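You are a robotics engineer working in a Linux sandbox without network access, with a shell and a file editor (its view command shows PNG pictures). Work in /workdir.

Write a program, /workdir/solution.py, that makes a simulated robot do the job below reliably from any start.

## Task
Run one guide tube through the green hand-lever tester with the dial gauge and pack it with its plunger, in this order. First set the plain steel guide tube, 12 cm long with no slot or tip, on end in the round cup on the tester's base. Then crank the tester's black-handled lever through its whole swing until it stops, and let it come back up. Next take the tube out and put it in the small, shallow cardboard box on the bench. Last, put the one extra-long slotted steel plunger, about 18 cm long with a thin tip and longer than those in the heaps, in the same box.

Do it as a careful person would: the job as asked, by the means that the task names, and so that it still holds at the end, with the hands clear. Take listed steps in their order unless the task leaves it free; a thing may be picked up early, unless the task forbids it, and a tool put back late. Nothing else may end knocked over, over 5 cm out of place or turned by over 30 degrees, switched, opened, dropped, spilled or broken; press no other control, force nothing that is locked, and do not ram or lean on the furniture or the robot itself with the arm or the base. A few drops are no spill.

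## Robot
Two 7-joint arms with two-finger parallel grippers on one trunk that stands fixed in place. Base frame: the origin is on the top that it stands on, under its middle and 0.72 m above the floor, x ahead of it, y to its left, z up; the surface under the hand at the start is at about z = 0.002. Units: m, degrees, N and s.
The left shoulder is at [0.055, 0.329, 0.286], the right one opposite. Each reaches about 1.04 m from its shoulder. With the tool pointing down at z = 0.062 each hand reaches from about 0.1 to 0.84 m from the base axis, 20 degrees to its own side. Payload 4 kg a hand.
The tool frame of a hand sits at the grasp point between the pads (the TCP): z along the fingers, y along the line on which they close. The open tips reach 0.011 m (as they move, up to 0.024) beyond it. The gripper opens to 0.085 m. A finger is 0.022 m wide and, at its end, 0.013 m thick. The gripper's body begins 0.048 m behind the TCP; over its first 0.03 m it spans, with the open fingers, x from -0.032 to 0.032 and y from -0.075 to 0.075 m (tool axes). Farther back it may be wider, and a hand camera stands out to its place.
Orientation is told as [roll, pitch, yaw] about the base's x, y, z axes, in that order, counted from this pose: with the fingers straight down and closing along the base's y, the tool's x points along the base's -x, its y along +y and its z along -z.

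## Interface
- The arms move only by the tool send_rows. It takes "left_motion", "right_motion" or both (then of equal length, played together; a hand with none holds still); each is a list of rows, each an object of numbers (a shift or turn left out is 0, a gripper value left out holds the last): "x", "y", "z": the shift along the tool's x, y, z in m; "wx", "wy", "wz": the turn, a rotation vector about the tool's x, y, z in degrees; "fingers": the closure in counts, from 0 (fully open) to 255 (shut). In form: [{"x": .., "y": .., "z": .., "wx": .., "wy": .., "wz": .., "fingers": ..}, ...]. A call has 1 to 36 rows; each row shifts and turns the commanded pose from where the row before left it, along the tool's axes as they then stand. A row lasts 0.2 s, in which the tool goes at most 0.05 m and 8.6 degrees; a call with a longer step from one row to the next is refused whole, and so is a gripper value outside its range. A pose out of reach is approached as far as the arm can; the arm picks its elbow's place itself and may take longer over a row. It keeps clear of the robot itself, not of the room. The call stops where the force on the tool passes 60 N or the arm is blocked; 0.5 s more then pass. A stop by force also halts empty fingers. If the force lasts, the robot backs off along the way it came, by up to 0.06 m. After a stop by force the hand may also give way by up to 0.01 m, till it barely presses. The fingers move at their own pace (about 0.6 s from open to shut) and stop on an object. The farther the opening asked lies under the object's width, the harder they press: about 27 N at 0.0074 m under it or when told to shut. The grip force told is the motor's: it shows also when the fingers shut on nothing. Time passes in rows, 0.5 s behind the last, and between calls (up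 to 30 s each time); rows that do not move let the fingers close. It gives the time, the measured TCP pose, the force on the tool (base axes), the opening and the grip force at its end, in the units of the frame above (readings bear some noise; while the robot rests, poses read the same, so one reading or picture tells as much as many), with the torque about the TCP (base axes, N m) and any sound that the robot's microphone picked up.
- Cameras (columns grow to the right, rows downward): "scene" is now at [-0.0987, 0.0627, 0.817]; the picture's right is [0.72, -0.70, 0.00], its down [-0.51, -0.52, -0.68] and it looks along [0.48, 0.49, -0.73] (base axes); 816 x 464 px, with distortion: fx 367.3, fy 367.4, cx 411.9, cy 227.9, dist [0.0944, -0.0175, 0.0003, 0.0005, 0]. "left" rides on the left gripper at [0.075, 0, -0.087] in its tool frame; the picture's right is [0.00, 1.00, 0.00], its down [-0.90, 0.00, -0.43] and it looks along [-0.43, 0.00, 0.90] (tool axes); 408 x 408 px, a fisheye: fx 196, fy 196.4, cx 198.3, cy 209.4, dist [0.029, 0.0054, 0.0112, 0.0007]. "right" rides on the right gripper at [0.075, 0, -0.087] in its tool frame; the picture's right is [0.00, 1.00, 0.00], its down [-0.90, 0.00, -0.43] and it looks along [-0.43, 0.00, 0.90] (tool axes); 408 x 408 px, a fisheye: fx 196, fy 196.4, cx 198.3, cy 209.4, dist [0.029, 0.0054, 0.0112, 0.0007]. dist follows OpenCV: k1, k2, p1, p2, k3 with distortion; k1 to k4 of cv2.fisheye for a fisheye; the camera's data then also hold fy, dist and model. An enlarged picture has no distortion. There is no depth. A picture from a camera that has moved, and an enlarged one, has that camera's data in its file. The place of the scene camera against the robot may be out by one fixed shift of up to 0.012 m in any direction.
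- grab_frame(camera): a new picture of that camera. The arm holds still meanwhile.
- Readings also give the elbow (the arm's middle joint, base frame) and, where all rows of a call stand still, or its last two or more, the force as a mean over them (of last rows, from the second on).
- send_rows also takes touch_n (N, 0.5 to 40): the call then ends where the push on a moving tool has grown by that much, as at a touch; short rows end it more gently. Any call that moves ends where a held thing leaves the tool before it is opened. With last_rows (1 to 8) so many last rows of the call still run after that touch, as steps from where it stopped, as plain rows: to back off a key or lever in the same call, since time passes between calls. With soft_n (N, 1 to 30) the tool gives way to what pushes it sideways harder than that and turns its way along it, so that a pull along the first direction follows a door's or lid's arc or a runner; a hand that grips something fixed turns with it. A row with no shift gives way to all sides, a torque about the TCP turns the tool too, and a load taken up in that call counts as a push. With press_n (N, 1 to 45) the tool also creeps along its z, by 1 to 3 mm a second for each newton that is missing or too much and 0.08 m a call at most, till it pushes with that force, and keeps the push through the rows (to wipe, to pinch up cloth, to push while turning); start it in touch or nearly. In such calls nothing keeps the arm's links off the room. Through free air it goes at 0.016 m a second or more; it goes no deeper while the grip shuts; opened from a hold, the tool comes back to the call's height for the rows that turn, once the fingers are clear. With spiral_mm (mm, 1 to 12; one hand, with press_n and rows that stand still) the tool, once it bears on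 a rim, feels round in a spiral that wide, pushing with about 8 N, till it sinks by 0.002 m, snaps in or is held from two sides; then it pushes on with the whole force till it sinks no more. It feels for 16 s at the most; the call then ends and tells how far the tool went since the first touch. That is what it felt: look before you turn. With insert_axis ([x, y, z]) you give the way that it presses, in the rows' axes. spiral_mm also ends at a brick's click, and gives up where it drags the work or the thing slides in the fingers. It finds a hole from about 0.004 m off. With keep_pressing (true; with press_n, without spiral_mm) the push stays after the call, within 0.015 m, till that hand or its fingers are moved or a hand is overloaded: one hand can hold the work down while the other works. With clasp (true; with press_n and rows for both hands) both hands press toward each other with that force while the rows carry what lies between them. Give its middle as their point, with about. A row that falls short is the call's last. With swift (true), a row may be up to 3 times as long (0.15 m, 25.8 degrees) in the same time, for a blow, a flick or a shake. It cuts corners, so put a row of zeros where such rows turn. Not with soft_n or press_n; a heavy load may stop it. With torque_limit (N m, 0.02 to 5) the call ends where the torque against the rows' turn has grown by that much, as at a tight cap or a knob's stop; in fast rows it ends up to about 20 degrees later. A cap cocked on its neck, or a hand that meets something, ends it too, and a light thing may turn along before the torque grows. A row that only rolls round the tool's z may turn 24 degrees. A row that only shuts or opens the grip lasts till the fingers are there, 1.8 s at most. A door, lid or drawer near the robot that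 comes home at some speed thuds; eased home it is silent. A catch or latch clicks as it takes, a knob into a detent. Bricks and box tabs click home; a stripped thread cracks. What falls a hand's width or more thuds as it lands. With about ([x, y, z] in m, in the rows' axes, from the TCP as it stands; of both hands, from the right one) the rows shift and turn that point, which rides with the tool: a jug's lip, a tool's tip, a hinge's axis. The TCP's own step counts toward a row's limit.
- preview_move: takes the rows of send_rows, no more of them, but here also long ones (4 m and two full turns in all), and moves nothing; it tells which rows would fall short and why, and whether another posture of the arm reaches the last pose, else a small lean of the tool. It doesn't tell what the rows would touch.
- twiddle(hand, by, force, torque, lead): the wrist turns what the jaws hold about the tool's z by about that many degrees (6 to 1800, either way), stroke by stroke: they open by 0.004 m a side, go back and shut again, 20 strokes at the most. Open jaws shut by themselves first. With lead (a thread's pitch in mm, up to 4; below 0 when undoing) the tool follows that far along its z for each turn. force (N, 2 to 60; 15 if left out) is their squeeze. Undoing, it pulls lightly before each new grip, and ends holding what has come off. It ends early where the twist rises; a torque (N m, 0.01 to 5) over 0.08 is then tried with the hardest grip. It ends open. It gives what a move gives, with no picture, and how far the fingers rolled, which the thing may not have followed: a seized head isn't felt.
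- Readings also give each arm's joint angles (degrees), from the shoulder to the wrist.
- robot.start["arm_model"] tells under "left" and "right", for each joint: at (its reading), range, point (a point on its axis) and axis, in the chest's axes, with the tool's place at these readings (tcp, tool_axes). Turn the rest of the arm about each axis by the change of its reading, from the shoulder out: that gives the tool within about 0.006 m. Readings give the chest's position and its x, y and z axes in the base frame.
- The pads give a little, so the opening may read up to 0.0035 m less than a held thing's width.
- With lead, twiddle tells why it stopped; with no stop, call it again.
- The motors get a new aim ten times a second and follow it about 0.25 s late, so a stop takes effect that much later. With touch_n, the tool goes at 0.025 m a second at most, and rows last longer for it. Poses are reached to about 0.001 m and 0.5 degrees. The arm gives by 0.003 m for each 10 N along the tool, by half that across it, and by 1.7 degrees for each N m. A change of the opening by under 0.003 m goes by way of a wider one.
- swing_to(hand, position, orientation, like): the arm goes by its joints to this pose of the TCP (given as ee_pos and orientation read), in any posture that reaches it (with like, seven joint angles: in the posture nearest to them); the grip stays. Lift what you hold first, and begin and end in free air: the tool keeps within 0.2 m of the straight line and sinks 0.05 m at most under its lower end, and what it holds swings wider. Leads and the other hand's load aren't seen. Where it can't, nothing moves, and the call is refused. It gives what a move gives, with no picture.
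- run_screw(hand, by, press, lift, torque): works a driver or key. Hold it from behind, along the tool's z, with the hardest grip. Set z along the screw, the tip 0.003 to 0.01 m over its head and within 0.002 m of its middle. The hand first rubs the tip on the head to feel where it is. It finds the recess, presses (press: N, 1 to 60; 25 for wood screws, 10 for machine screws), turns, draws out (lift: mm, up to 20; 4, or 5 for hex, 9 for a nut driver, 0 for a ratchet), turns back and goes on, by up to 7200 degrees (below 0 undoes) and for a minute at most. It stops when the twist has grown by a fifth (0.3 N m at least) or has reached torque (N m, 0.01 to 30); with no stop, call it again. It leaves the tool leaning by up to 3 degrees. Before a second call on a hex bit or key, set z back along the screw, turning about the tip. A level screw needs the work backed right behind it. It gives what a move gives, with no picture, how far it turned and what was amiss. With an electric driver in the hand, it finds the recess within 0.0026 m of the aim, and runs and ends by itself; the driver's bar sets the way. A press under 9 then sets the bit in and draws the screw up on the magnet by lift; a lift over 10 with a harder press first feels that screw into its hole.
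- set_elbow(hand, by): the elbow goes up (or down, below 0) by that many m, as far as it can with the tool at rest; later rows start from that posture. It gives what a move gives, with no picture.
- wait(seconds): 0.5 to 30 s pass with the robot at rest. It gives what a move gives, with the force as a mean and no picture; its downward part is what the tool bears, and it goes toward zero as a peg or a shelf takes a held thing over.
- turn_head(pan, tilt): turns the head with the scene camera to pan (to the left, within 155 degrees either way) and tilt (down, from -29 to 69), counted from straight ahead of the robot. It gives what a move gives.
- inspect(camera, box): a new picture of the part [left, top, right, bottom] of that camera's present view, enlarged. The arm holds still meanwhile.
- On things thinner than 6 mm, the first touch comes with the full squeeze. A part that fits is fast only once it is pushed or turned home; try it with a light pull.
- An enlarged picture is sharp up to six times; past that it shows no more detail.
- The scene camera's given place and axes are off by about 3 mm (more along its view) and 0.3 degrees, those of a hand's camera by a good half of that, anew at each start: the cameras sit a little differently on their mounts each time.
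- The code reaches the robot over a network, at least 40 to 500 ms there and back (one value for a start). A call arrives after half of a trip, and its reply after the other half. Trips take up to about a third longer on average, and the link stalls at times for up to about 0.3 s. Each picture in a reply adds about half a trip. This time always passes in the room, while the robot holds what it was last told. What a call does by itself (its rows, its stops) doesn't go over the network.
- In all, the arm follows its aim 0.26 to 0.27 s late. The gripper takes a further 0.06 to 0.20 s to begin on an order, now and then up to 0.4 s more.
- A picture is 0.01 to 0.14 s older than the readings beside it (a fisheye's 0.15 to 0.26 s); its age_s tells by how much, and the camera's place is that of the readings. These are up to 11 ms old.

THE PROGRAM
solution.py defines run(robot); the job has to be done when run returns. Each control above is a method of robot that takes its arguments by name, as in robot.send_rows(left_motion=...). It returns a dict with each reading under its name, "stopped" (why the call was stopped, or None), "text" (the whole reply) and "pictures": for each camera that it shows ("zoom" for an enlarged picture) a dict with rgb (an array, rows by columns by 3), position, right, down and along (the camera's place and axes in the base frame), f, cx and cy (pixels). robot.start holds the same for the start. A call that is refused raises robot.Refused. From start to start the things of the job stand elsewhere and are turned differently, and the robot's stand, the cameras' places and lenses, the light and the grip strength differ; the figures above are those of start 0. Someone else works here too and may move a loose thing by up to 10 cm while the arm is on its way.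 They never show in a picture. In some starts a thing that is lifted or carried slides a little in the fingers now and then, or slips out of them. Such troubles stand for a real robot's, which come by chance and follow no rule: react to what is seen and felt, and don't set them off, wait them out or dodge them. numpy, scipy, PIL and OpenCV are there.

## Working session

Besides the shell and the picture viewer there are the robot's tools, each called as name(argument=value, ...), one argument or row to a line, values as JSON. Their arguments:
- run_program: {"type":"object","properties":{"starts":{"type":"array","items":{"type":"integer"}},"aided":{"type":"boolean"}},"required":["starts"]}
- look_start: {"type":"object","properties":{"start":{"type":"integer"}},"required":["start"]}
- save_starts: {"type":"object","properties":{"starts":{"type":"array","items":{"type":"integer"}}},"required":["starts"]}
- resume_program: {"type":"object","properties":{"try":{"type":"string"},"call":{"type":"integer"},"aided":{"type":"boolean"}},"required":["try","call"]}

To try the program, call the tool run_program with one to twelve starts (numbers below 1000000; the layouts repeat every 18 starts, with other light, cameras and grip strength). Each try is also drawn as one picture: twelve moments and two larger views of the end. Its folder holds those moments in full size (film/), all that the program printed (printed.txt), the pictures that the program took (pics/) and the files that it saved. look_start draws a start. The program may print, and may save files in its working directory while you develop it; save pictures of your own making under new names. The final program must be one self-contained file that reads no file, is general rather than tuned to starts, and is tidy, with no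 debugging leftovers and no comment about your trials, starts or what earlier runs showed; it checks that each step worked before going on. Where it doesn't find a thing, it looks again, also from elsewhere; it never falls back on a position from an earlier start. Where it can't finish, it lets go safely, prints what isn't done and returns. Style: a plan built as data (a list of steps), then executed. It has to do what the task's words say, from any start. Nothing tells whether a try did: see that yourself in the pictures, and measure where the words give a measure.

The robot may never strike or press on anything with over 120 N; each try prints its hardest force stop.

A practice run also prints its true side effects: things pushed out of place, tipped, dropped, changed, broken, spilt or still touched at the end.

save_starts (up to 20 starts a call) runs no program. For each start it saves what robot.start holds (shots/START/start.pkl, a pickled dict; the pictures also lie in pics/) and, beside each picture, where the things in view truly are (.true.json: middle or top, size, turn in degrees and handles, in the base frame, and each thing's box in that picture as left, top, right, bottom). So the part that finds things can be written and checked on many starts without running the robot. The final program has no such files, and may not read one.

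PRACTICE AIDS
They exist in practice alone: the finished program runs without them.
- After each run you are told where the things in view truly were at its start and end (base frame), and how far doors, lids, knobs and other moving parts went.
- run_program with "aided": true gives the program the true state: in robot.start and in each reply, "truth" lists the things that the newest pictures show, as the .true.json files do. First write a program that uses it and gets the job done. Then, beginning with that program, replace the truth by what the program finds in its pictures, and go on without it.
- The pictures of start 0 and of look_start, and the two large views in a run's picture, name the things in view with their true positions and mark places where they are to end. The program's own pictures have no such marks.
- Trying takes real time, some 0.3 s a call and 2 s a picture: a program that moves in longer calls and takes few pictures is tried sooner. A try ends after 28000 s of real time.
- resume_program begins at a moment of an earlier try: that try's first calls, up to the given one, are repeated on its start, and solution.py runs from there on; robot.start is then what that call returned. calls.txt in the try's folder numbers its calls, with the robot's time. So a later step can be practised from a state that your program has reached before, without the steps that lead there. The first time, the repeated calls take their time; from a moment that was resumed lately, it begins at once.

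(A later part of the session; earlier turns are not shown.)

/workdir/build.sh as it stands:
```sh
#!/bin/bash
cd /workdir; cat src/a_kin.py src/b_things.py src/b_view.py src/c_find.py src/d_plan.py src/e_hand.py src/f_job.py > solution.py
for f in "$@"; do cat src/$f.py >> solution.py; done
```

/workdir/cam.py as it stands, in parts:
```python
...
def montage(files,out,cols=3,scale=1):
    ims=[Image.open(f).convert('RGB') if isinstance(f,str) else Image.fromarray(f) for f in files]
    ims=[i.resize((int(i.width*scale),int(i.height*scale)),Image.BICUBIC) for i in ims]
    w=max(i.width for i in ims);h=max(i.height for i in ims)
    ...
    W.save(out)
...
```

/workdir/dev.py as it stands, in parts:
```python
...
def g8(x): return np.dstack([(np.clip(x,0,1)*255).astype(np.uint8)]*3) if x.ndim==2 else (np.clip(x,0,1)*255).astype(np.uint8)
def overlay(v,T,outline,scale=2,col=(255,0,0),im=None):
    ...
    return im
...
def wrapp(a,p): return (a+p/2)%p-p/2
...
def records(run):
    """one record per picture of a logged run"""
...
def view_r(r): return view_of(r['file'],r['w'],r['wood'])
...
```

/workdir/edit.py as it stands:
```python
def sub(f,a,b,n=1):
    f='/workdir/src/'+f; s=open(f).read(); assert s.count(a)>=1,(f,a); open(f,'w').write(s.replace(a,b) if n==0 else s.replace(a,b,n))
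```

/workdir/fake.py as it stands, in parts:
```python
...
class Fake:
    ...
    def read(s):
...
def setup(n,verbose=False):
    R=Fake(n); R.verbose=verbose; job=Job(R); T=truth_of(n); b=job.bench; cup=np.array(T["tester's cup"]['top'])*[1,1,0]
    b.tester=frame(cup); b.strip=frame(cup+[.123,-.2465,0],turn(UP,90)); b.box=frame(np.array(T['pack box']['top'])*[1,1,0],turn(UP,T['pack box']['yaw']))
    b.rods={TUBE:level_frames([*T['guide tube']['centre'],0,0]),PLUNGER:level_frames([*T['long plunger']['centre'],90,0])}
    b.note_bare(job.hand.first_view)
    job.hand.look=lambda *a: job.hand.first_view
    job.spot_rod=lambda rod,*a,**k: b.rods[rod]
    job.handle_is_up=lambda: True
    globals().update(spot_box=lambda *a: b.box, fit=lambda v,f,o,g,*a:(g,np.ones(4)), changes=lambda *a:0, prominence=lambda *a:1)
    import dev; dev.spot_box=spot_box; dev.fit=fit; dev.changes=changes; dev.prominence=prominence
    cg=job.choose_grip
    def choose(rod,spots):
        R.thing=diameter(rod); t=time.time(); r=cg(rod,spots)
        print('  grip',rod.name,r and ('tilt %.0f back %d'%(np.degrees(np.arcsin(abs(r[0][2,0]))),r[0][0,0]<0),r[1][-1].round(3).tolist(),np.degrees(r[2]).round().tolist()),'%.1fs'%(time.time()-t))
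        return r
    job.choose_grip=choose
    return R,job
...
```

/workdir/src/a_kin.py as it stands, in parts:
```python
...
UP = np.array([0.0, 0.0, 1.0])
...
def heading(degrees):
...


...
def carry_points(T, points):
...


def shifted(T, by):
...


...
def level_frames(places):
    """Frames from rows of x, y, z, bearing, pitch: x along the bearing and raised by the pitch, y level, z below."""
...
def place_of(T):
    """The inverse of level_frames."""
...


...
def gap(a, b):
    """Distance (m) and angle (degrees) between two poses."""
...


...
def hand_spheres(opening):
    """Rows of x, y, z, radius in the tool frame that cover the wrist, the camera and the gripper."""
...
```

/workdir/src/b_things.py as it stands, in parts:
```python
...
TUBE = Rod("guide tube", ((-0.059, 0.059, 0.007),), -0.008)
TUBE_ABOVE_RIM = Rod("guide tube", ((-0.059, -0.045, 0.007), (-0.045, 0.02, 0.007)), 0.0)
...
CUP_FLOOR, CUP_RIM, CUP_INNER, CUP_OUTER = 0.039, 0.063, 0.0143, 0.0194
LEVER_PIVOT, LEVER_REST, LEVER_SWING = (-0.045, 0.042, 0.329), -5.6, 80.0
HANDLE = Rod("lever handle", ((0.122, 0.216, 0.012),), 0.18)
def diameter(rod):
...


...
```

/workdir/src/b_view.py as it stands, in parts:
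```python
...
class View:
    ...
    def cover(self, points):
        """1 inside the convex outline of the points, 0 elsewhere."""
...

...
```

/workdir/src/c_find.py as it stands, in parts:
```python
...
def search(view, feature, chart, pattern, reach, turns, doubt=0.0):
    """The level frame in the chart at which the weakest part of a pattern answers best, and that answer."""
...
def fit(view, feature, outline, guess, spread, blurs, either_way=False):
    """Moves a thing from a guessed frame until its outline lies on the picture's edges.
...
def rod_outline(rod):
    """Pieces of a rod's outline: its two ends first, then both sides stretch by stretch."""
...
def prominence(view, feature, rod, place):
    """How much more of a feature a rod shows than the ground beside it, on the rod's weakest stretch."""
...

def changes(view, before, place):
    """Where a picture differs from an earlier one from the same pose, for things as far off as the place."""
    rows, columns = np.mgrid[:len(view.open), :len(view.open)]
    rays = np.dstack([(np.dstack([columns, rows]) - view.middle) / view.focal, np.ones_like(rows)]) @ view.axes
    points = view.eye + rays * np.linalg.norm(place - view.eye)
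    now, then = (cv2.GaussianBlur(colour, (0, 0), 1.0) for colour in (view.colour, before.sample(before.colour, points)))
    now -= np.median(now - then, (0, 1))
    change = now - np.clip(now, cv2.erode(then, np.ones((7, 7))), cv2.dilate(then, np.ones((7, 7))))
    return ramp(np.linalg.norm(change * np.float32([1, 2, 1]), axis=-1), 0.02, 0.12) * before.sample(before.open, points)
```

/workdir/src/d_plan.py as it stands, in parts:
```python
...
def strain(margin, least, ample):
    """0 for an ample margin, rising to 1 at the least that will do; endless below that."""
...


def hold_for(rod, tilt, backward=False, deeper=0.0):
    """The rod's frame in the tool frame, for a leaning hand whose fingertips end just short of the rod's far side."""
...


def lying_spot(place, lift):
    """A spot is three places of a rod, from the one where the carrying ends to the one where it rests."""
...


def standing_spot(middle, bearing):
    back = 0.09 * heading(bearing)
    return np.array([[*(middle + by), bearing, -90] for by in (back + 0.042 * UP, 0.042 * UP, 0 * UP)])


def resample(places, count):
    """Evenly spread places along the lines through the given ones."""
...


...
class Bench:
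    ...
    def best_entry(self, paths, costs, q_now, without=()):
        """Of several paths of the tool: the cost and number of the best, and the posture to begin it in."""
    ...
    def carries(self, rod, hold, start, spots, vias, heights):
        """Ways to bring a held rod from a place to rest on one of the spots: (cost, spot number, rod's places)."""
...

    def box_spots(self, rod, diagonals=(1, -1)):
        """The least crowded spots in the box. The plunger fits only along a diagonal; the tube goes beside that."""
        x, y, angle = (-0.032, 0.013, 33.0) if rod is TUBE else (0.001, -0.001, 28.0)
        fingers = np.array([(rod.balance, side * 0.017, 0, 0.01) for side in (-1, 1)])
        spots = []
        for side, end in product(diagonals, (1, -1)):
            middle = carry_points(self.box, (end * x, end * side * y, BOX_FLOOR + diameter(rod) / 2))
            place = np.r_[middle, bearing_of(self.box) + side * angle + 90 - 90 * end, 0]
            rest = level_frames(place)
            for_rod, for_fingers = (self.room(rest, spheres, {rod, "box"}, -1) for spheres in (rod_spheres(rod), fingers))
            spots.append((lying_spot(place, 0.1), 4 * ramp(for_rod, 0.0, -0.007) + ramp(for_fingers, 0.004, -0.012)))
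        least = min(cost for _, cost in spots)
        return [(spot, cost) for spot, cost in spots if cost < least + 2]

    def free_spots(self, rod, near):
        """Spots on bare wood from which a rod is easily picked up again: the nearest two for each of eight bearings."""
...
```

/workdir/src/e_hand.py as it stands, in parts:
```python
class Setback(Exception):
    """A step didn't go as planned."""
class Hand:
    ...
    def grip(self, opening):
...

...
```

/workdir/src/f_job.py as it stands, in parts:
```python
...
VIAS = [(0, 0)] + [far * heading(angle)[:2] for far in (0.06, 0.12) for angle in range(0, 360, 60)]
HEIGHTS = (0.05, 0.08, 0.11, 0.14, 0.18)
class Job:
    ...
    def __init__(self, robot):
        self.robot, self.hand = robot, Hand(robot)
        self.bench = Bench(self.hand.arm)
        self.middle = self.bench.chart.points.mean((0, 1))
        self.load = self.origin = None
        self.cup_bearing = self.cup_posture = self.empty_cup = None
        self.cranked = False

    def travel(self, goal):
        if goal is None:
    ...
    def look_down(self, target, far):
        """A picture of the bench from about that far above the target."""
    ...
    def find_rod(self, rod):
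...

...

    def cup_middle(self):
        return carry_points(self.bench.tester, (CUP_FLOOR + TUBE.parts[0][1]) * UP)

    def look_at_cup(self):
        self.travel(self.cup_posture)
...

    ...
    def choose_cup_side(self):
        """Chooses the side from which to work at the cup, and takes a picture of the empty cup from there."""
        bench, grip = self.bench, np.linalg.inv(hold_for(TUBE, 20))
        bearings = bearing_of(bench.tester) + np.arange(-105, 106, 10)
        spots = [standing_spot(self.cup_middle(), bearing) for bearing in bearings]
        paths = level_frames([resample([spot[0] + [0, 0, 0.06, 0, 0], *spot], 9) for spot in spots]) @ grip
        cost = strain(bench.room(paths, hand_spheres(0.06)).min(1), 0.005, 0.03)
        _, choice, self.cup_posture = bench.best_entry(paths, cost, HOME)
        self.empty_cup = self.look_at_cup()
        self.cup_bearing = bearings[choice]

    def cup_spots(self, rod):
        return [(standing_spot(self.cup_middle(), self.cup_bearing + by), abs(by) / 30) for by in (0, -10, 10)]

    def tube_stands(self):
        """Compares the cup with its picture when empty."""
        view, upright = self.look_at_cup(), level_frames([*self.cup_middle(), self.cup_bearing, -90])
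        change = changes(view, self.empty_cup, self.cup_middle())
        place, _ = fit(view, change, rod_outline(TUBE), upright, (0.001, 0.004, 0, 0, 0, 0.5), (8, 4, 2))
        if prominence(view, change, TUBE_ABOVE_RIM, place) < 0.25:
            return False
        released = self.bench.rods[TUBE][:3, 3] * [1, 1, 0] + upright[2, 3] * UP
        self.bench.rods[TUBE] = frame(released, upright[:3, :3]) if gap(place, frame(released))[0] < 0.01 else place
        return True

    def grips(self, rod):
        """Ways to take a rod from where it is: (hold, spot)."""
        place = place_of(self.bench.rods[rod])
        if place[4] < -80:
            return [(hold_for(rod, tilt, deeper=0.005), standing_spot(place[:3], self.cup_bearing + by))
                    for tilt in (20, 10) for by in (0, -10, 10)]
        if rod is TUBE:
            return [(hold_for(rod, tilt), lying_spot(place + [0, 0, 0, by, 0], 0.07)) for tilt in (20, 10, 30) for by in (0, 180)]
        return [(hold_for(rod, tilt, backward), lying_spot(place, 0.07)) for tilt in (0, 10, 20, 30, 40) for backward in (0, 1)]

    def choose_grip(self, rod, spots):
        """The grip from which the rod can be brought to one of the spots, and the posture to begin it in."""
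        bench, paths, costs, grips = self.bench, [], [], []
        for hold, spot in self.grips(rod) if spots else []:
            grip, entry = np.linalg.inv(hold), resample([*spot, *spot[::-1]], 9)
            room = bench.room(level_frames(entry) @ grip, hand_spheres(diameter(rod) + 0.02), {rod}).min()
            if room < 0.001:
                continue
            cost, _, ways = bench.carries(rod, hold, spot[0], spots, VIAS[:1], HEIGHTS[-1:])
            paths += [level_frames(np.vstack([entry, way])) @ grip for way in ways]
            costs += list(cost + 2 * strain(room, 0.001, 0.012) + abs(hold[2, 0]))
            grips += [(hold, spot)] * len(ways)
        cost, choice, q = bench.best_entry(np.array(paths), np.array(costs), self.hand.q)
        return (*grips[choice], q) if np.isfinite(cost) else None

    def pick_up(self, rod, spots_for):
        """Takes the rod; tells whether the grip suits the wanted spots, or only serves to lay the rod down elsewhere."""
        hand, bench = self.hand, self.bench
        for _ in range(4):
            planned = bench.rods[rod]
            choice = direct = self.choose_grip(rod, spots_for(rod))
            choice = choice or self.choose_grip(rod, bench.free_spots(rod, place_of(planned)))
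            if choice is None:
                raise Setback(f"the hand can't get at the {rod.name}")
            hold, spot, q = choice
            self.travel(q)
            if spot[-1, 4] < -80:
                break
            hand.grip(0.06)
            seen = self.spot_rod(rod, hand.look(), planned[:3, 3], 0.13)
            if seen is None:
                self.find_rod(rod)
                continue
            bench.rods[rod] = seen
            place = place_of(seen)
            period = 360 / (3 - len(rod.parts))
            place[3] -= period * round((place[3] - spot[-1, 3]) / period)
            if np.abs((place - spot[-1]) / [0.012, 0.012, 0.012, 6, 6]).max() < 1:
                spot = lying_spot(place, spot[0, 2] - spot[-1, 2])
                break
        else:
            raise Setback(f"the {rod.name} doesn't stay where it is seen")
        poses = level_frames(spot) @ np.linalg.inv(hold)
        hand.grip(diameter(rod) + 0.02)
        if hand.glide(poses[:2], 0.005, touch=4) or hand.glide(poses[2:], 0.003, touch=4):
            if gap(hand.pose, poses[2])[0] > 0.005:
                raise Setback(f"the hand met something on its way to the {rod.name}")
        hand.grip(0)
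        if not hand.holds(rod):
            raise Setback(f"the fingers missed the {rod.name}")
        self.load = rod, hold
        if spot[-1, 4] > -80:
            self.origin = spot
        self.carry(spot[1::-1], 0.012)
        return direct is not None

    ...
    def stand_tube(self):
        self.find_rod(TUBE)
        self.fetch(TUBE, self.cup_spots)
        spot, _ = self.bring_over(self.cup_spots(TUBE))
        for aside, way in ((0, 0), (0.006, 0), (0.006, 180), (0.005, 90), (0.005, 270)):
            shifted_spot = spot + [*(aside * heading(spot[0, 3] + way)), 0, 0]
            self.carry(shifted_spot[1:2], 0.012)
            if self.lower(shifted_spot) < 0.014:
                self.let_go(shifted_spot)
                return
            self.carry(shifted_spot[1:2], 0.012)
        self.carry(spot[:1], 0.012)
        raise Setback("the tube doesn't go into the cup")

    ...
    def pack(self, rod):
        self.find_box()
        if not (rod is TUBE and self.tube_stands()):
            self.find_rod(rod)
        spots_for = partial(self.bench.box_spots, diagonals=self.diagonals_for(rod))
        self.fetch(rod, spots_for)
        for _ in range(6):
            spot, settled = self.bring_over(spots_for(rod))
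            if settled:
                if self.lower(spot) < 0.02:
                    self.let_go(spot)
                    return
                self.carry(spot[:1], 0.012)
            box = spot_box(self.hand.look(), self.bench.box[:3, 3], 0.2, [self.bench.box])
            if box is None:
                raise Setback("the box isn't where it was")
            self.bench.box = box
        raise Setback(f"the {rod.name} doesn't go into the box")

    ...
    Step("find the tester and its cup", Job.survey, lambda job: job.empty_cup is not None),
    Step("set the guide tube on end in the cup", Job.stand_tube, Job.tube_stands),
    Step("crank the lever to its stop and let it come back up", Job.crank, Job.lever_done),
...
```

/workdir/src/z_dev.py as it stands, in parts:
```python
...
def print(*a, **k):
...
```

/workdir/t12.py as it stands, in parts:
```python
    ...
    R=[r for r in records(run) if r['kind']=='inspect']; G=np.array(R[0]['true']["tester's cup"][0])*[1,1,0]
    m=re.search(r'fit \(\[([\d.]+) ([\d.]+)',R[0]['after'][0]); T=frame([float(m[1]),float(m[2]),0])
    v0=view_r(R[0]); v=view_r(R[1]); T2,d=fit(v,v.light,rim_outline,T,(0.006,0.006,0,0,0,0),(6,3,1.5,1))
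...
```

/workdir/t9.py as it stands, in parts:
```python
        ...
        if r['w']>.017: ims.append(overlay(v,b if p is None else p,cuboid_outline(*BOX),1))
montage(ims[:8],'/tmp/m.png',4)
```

```bash
cd /workdir && cat > t14.py <<'E'
from dev import *
def in_cup(cup,bearing,lean=0): return np.r_[cup+(0.098-0.007*abs(lean))*UP+0.026*lean*heading(bearing),bearing,-90-36*lean]
def likeness(view,feature,rod,place):
    points,_=rod_outline(rod)(carry_points(np.linalg.inv(place),view.eye))
    return (view.cover(carry_points(place,points.reshape(-1,3)))*(2*feature-1)*view.open).sum()
ims=[]; M=[]
for run in sorted(glob.glob('runs/%s'%sys.argv[1])):
    R=[r for r in records(run) if r['kind']=='inspect']
    m=re.search(r'fit \(\[([\d.]+) ([\d.]+)',R[0]['after'][0]); cup=np.array([float(m[1]),float(m[2]),0]); e=view_r(R[1]); cb=np.degrees(np.arctan2(*(e.eye-cup)[1::-1]))
    seen=set()
    for r in [r for r in R[2:] if any('guide tube' in a and 'promin' in a for a in r['after'])]:
        tr=r['true']['guide tube']
        if str(tr) in seen: continue
        seen.add(str(tr))
        v=view_r(r); ch=changes(v,e,cup+.098*UP); up=level_frames(in_cup(cup,cb))
        up,_=fit(v,ch,rod_outline(TUBE),up,(0.001,0.004,0,0,0,0.5),(8,4,2))
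        H=[up]+[level_frames(in_cup(cup,b,1)) for b in range(0,360,10)]; S=np.array([likeness(v,ch,TUBE_ABOVE_RIM,h) for h in H]); k=S.argmax()
        pr=prominence(v,ch,TUBE_ABOVE_RIM,H[k]); d=np.array(tr[0])-cup
        if k==0 and tr[2]>175 and np.hypot(*d[:2])<.012: M.append((S[0],S[1:].max(),pr)); continue
        print(run[5:],tr,'az %.0f'%np.degrees(np.arctan2(d[1],d[0])),'cb %.0f'%cb,'->',(k-1)*10 if k else 'up',S[0].round(),S[1:].max().round(),round(pr,2))
        if pr>.2: ims+=[overlay(v,H[k],rod_outline(TUBE),1),g8(ch)]
M=np.array(M); print(len(M),M.min(0),M.max(0),(M[:,0]-M[:,1]).min())
if ims: montage(ims[:8],'/tmp/m.png',4)
E
python3 t14.py '01[1234]_*'
```

```text
014_start0 ([0.355, 0.326, 0.007], 128.0, 90) az -78 cb -44 -> 140 -4961.0 -3697.0 0.0
014_start0 ([0.313, 0.534, 0.098], -15.0, 0) az 6 cb -44 -> up 4850.0 3048.0 1.0
014_start1 ([0.409, 0.548, 0.024], -135.0, 107) az -61 cb -46 -> 150 -4947.0 -3626.0 0.0
014_start1 ([0.364, 0.631, 0.098], -57.0, 0) az -29 cb -46 -> up 4742.0 3666.0 1.0
014_start2 ([0.462, 0.648, 0.007], -156.0, 90) az 6 cb -44 -> 140 -4821.0 -3610.0 0.0
014_start3 ([0.475, 0.46, 0.014], -109.0, 96) az -37 cb -45 -> 140 -4955.0 -3661.0 0.0
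014_start7 ([0.392, 0.446, 0.059], -88.0, 180) az -70 cb -74 -> 100 -5271.0 -4104.0 0.0
014_start8 ([0.332, 0.572, 0.093], -36.0, 145) az -32 cb -44 -> 320 1586.0 2958.0 0.96
014_start9 ([0.36, 0.564, 0.092], -93.0, 140) az 88 cb -75 -> 90 792.0 2747.0 0.97
33 [4644.3193 2807.8325    0.8233] [4967.9883 3631.908     1.    ] 1140.292
```

View /tmp/m.png

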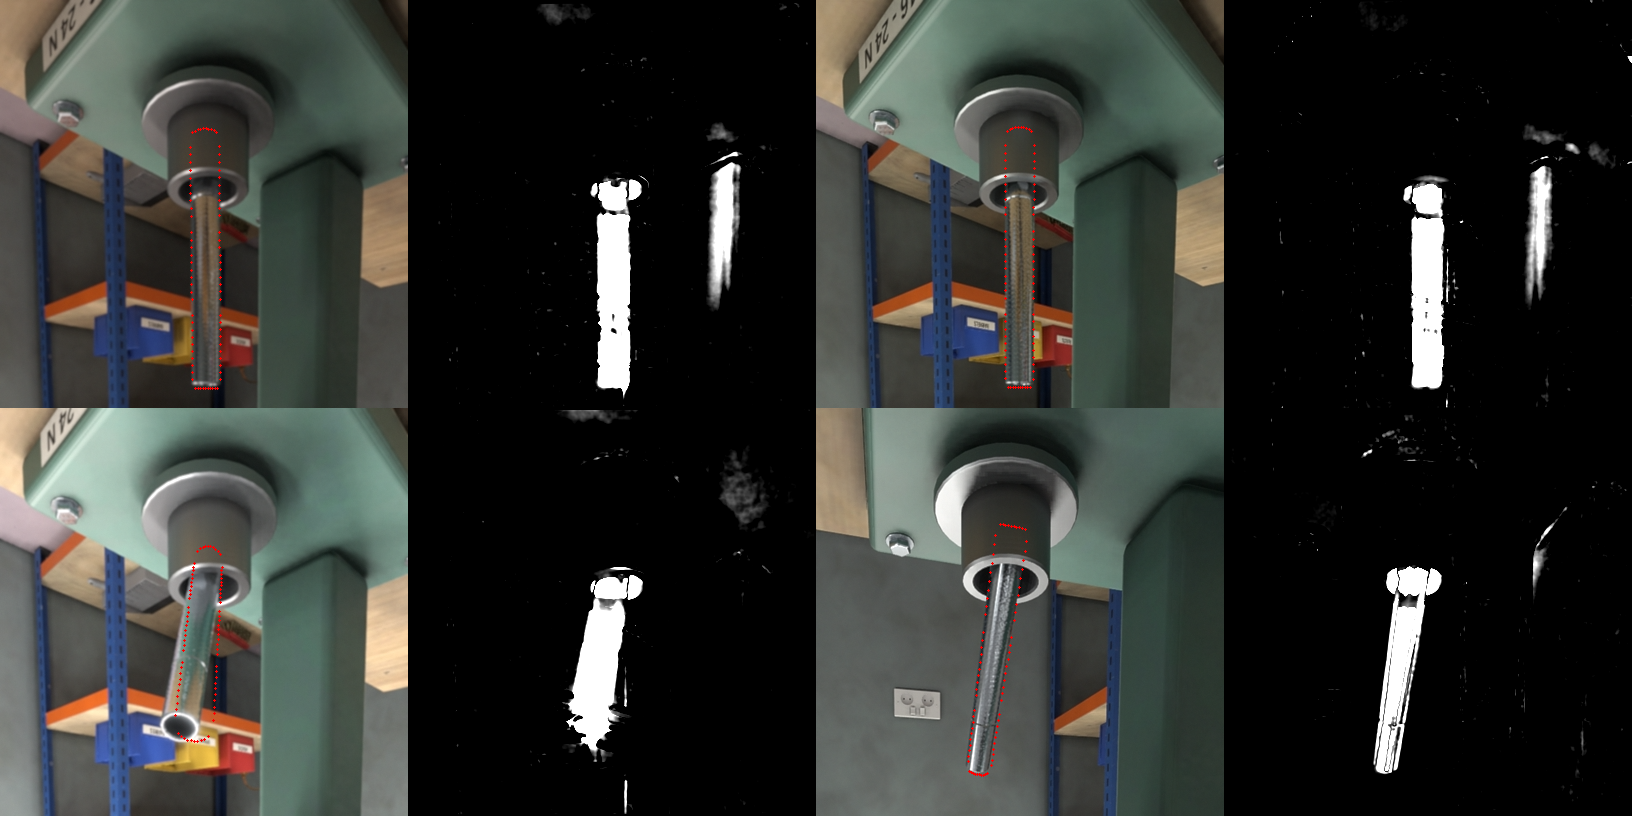

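```bash
cd /workdir && python3 - <<'E'
from edit import sub
sub('b_things.py','''LEVER_PIVOT,''','''CUP_LEAN = 36.0
LEVER_PIVOT,''')
sub('c_find.py','''def changes(view, before, place):''','''def likeness(view, feature, rod, place):
    """The pixels that a rod would cover and that show the feature, less those that don't."""
    points, _ = rod_outline(rod)(carry_points(np.linalg.inv(place), view.eye))
    return (view.cover(carry_points(place, points.reshape(-1, 3))) * view.open * (2 * feature - 1)).sum()


def changes(view, before, place):''')
sub('d_plan.py','''def standing_spot(middle, bearing):
    back = 0.09 * heading(bearing)
    return np.array([[*(middle + by), bearing, -90] for by in (back + 0.042 * UP, 0.042 * UP, 0 * UP)])
''','''def cup_spot(place):
    """The tube comes in from the side, under the ram, is brought upright on the way and goes straight down."""
    return np.array(place) + np.array([[*(0.09 * heading(place[3])[:2]), 0.042, 0, 20], [0, 0, 0.042, 0, 0], [0, 0, 0, 0, 0]])


def upended(place):
    return place[4] < -45
''')
sub('d_plan.py','''    def box_spots(self''','''    def in_cup(self, bearing, lean=0):
        """The tube's place in the cup: upright, or leaning on the rim toward (1) or away from (-1) the bearing."""
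        middle = carry_points(self.tester, (CUP_FLOOR + TUBE.parts[0][1] - 0.007 * abs(lean)) * UP)
        return np.r_[middle + 0.026 * lean * heading(bearing), bearing, -90 - CUP_LEAN * lean]

    def box_spots(self''')
sub('f_job.py','''    def cup_middle(self):
        return carry_points(self.bench.tester, (CUP_FLOOR + TUBE.parts[0][1]) * UP)

''','')
sub('f_job.py','''[standing_spot(self.cup_middle(), bearing) for''','''[cup_spot(bench.in_cup(bearing)) for''')
sub('f_job.py','''[(standing_spot(self.cup_middle(), self.cup_bearing + by), abs(by) / 30)''','''[(cup_spot(self.bench.in_cup(self.cup_bearing + by)), abs(by) / 30)''')
s=open('src/f_job.py').read()
a=s.index('    def tube_stands(self):'); b=s.index('        if rod is TUBE:\n            return [(hold_for(rod, tilt), lying')
s=s[:a]+'''    def tube_in_cup(self):
        """Compares the cup with its picture when empty, and notes how the tube stands or leans in it."""
        bench, view = self.bench, self.look_at_cup()
        centred = level_frames(bench.in_cup(self.cup_bearing))
        change = changes(view, self.empty_cup, centred[:3, 3])
        upright, _ = fit(view, change, rod_outline(TUBE), centred, (0.001, 0.004, 0, 0, 0, 0.5), (8, 4, 2))
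        leaning = level_frames([bench.in_cup(bearing, 1) for bearing in range(0, 360, 5)])
        place = max([upright, *leaning], key=partial(likeness, view, change, TUBE_ABOVE_RIM))
        if prominence(view, change, TUBE_ABOVE_RIM, place) < 0.25:
            return False
        released = bench.rods.get(TUBE, place)
        if place is upright and gap(place, released)[0] < 0.01:
            place = shifted(place, (released - place)[:3, 3] * [1, 1, 0])
        bench.rods[TUBE] = place
        return True

    def tube_stands(self):
        return self.tube_in_cup() and abs(place_of(self.bench.rods[TUBE])[4] + 90) < 10

    def locate(self, rod):
        if not (rod is TUBE and self.tube_in_cup()):
            self.find_rod(rod)

    def grips(self, rod):
        """Ways to take a rod from where it is: (hold, spot)."""
        place = place_of(self.bench.rods[rod])
        if place[4] < -90 - CUP_LEAN / 2:
            return [(hold_for(rod, tilt, deeper=0.005), cup_spot(self.bench.in_cup(place[3] + side + by, lean)))
                    for tilt, side, lean in ((55, 0, 1), (0, 180, -1)) for by in range(-45, 46, 15)]
        if upended(place):
            return [(hold_for(rod, tilt, deeper=0.005), cup_spot([*place[:3], self.cup_bearing + by, -90]))
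                    for tilt in (20, 10) for by in (0, -10, 10)]
'''+s[b:]
open('src/f_job.py','w').write(s)
sub('f_job.py','''hand_spheres(diameter(rod) + 0.02), {rod}).min()''','''hand_spheres(self.opening_for(rod)), {rod}).min()''')
sub('f_job.py','''            costs += list(cost + 2 * strain(room, 0.001, 0.012) + abs(hold[2, 0]))''','''            askew = 1 - abs(level_frames(spot[-1])[:3, 0] @ bench.rods[rod][:3, 0])
            costs += list(cost + 2 * strain(room, 0.001, 0.012) + abs(hold[2, 0]) + 30 * askew)''')
sub('f_job.py','''    def choose_grip(self''','''    def opening_for(self, rod):
        """Where the hand couldn't get down around a lying rod, it tries again with the fingers closer to it."""
        if upended(place_of(self.bench.rods[rod])):
            return 0.06
        return diameter(rod) + (0.02, 0.01)[self.hindrances % 2]

    def choose_grip(self''')
sub('f_job.py','''        self.cranked = False
''','''        self.cranked = False
        self.hindrances = 0
''')
sub('f_job.py','''            if choice is None:
                raise''','''            if choice is None:
                self.hindrances += 1
                raise''')
sub('f_job.py','''> 0.005:
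                raise Setback(f"the hand met''','''> 0.005:
                self.hindrances += 1
                raise Setback(f"the hand met''')
sub('f_job.py','''            if spot[-1, 4] < -80:
                break''','''            if upended(spot[-1]):
                break''')
sub('f_job.py','''        hand.grip(diameter(rod) + 0.02)
''','''        hand.grip(self.opening_for(rod))
''')
sub('f_job.py','''        if spot[-1, 4] > -80:''','''        if not upended(spot[-1]):''')
sub('f_job.py','''        if spot[-1, 4] < -80:
            self.hand.grip(0.05)''','''        if upended(spot[-1]):
            self.hand.grip(0.05)''')
sub('f_job.py','''        self.find_rod(TUBE)
        self.fetch''','''        self.locate(TUBE)
        self.fetch''')
sub('f_job.py','''        if not (rod is TUBE and self.tube_stands()):
            self.find_rod(rod)
''','''        self.locate(rod)
''')
s=open('fake.py').read()
s=s.replace("    job.handle_is_up=lambda: True\n","    job.handle_is_up=lambda: True\n    job.tube_in_cup=lambda: (job.look_at_cup(),upended(place_of(b.rods[TUBE])))[1]\n")
open('fake.py','w').write(s)
E
grep -n "\-80" src/*.py; cat > t15.py <<'E'
from fake import *
import io,contextlib
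for n in map(int,sys.argv[1:]):
    out=[]
    for az in range(-90,270,30):
        R,job=setup(n); buf=io.StringIO()
        with contextlib.redirect_stdout(buf):
            job.look_down(job.bench.tester[:3,3],.28); job.choose_cup_side(); job.origin=lying_spot(place_of(job.bench.rods[TUBE]),.07)
            job.bench.rods[TUBE]=level_frames(job.bench.in_cup(az,1))
            try: job.stand_tube(); r=''
            except Setback as e: r='FAIL'+str(e)[:20]
        g=re.findall(r"tilt (\d+) back \d', \[[^,]*, [^,]*, [^,]*, ([-\d.]+)",buf.getvalue())
        out.append('%d:%s%s'%(az,'+'.join('t%s(%+.0f)'%(t,wrapp(float(b)-az,180)) if k==0 else 'stage' for k,(t,b) in enumerate(g)),r))
    print(n,'cup bearing',job.cup_bearing,' '.join(out))
E
(python3 t15.py 0 1 2 > /tmp/fa.txt 2>&1 & python3 t15.py 3 4 5 > /tmp/fb.txt 2>&1; wait); cat /tmp/fa.txt /tmp/fb.txt
```

```text
src/z_dev.py:68:    if spot[-1, 4] > -80:
0 cup bearing -35.0 -90:FAILthe hand can't get a -60:FAILthe hand can't get a -30:FAILthe hand can't get a 0:FAILthe hand can't get a 30:FAILthe hand can't get a 60:FAILthe hand can't get a 90:FAILthe hand can't get a 120:FAILthe hand can't get a 150:FAILthe hand can't get a 180:FAILthe hand can't get a 210:FAILthe hand can't get a 240:FAILthe hand can't get a
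1 cup bearing -45.0 -90:t55(+45)+stage -60:t55(+15)+stage -30:t55(+0)+stage 0:t55(-30)+stage 30:FAILthe hand can't get a 60:FAILthe hand can't get a 90:FAILthe hand can't get a 120:FAILthe hand can't get a 150:FAILthe hand can't get a 180:FAILthe hand can't get a 210:FAILthe hand can't get a 240:t55(+30)+stage
2 cup bearing -35.0 -90:FAILthe hand can't get a -60:t55(+15)+stage -30:t55(+0)+stage 0:FAILthe hand can't get a 30:t55(-45)+stage 60:FAILthe hand can't get a 90:FAILthe hand can't get a 120:FAILthe hand can't get a 150:FAILthe hand can't get a 180:FAILthe hand can't get a 210:FAILthe hand can't get a 240:t55(+30)+stage
3 cup bearing -35.0 -90:t55(+15)+stage -60:FAILthe hand can't get a -30:FAILthe hand can't get a 0:t55(-15)+stage 30:FAILthe hand can't get a 60:FAILthe hand can't get a 90:FAILthe hand can't get a 120:FAILthe hand can't get a 150:FAILthe hand can't get a 180:FAILthe hand can't get a 210:FAILthe hand can't get a 240:FAILthe hand can't get a
4 cup bearing -45.0 -90:t55(+45)+stage -60:FAILthe hand can't get a -30:t55(-15)+stage 0:t55(-30)+stage 30:FAILthe hand can't get a 60:FAILthe hand can't get a 90:FAILthe hand can't get a 120:FAILthe hand can't get a 150:FAILthe hand can't get a 180:FAILthe hand can't get a 210:FAILthe hand can't get a 240:FAILthe hand can't get a
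5 cup bearing -45.0 -90:t55(+45)+stage -60:t55(+15)+stage -30:t55(-15)+stage 0:t55(-45)+stage 30:FAILthe hand can't get a 60:FAILthe hand can't get a 90:FAILthe hand can't get a 120:FAILthe hand can't get a 150:FAILthe hand can't get a 180:FAILthe hand can't get a 210:FAILthe hand can't get a 240:FAILthe hand can't get a
```

```bash
cd /workdir && cat > t16.py <<'E'
from fake import *
R,job=setup(int(sys.argv[1])); b=job.bench; job.look_down(b.tester[:3,3],.28); job.choose_cup_side(); rod=TUBE
free=b.free_spots(TUBE,place_of(b.rods[TUBE])); print(len(free))
for lean,tilt in ((1,45),(1,55),(1,65),(-1,0),(-1,-10),(-1,-20)):
  row=[]
  for bearing in range(-120,31,15):
    hold=hold_for(rod,abs(tilt),deeper=.005) if tilt>=0 else hold_for(rod,tilt,deeper=.005-.022*np.sin(np.radians(-tilt))); spot=cup_spot(b.in_cup(bearing,lean)); b.rods[TUBE]=level_frames(spot[-1])
    grip,entry=np.linalg.inv(hold),resample([*spot,*spot[::-1]],9)
    room=b.room(level_frames(entry)@grip,hand_spheres(.06),{rod}).min()
    e=b.best_entry((level_frames(entry)@grip)[None],np.zeros(1),job.hand.q)[0]; o=[]
    for spots in (job.cup_spots(TUBE),free):
        cost,_,ways=b.carries(rod,hold,spot[0],spots,VIAS[:1],HEIGHTS[-1:])
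        t=b.best_entry(np.array([level_frames(np.vstack([entry,w]))@grip for w in ways]),cost,job.hand.q)[0]
        o.append('Y' if np.isfinite(t) else 'k' if np.isfinite(cost).any() else '-')
    row.append('%d:%.0f%s%s'%(bearing,room*1e3,'e' if np.isfinite(e) else '_',''.join(o)))
  print(lean,tilt,' '.join(row))
E
python3 t16.py 0 > /tmp/fa.txt & python3 t16.py 1 >/tmp/fb.txt; wait; cat /tmp/fa.txt /tmp/fb.txt
```

```text
10
1 45 -120:2_kk -105:15_kk -90:24eYk -75:2eYk -60:-14eYk -45:-8eYk -30:8eYk -15:17_kk 0:24_kk 15:24_kk 30:24_kk
1 55 -120:2_-k -105:14_-k -90:25e-k -75:3e-k -60:-2e-k -45:8e-k -30:31e-k -15:35e-k 0:35_-k 15:35_-k 30:38_-k
1 65 -120:1_-k -105:14_-k -90:25e-k -75:14e-k -60:14e-k -45:20e-k -30:40e-k -15:38e-k 0:37e-k 15:38_-k 30:40_-k
-1 0 -120:-27_kk -105:-19_-k -90:-11e-k -75:-5e-Y -60:-8e-- -45:-10e-- -30:-8e-- -15:-5e-- 0:-3e-- 15:-5e-- 30:-8e--
-1 -10 -120:-25_-k -105:-16_-k -90:-11e-Y -75:4e-Y -60:10e-Y -45:9e-k -30:10e-k -15:13e-- 0:15e-- 15:13e-- 30:10e--
-1 -20 -120:-27_-k -105:-16_-k -90:-10e-Y -75:9e-Y -60:15e-Y -45:15e-k -30:18e-k -15:25e-- 0:27e-- 15:25_-- 30:18_--
16
1 45 -120:2_kk -105:15_kk -90:24eYY -75:2eYY -60:-14eYY -45:-8eYY -30:8eYY -15:24_kk 0:24_kk 15:24_kk 30:24_kk
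1 55 -120:2_-k -105:14_-k -90:25e-Y -75:3e-Y -60:-2e-Y -45:8e-Y -30:31e-Y -15:35_-k 0:35_-k 15:35_-k 30:38_-k
1 65 -120:1_-k -105:14_-k -90:25e-Y -75:14e-Y -60:14e-Y -45:20e-Y -30:40e-Y -15:38e-Y 0:37_-k 15:38_-k 30:40_--
-1 0 -120:-27_kk -105:-19e-Y -90:-11e-Y -75:-5e-Y -60:-8e-- -45:-10e-- -30:-8e-- -15:-5e-- 0:-3e-- 15:-5e-- 30:-8_--
-1 -10 -120:-25_-k -105:-16_-k -90:-11e-Y -75:4e-Y -60:10e-Y -45:9e-Y -30:10e-- -15:13e-- 0:15e-- 15:13_-- 30:10_--
-1 -20 -120:-27_-k -105:-16_-k -90:-10e-Y -75:9e-Y -60:15e-Y -45:15e-k -30:18e-- -15:25e-- 0:27_-- 15:25_-- 30:18_--
```

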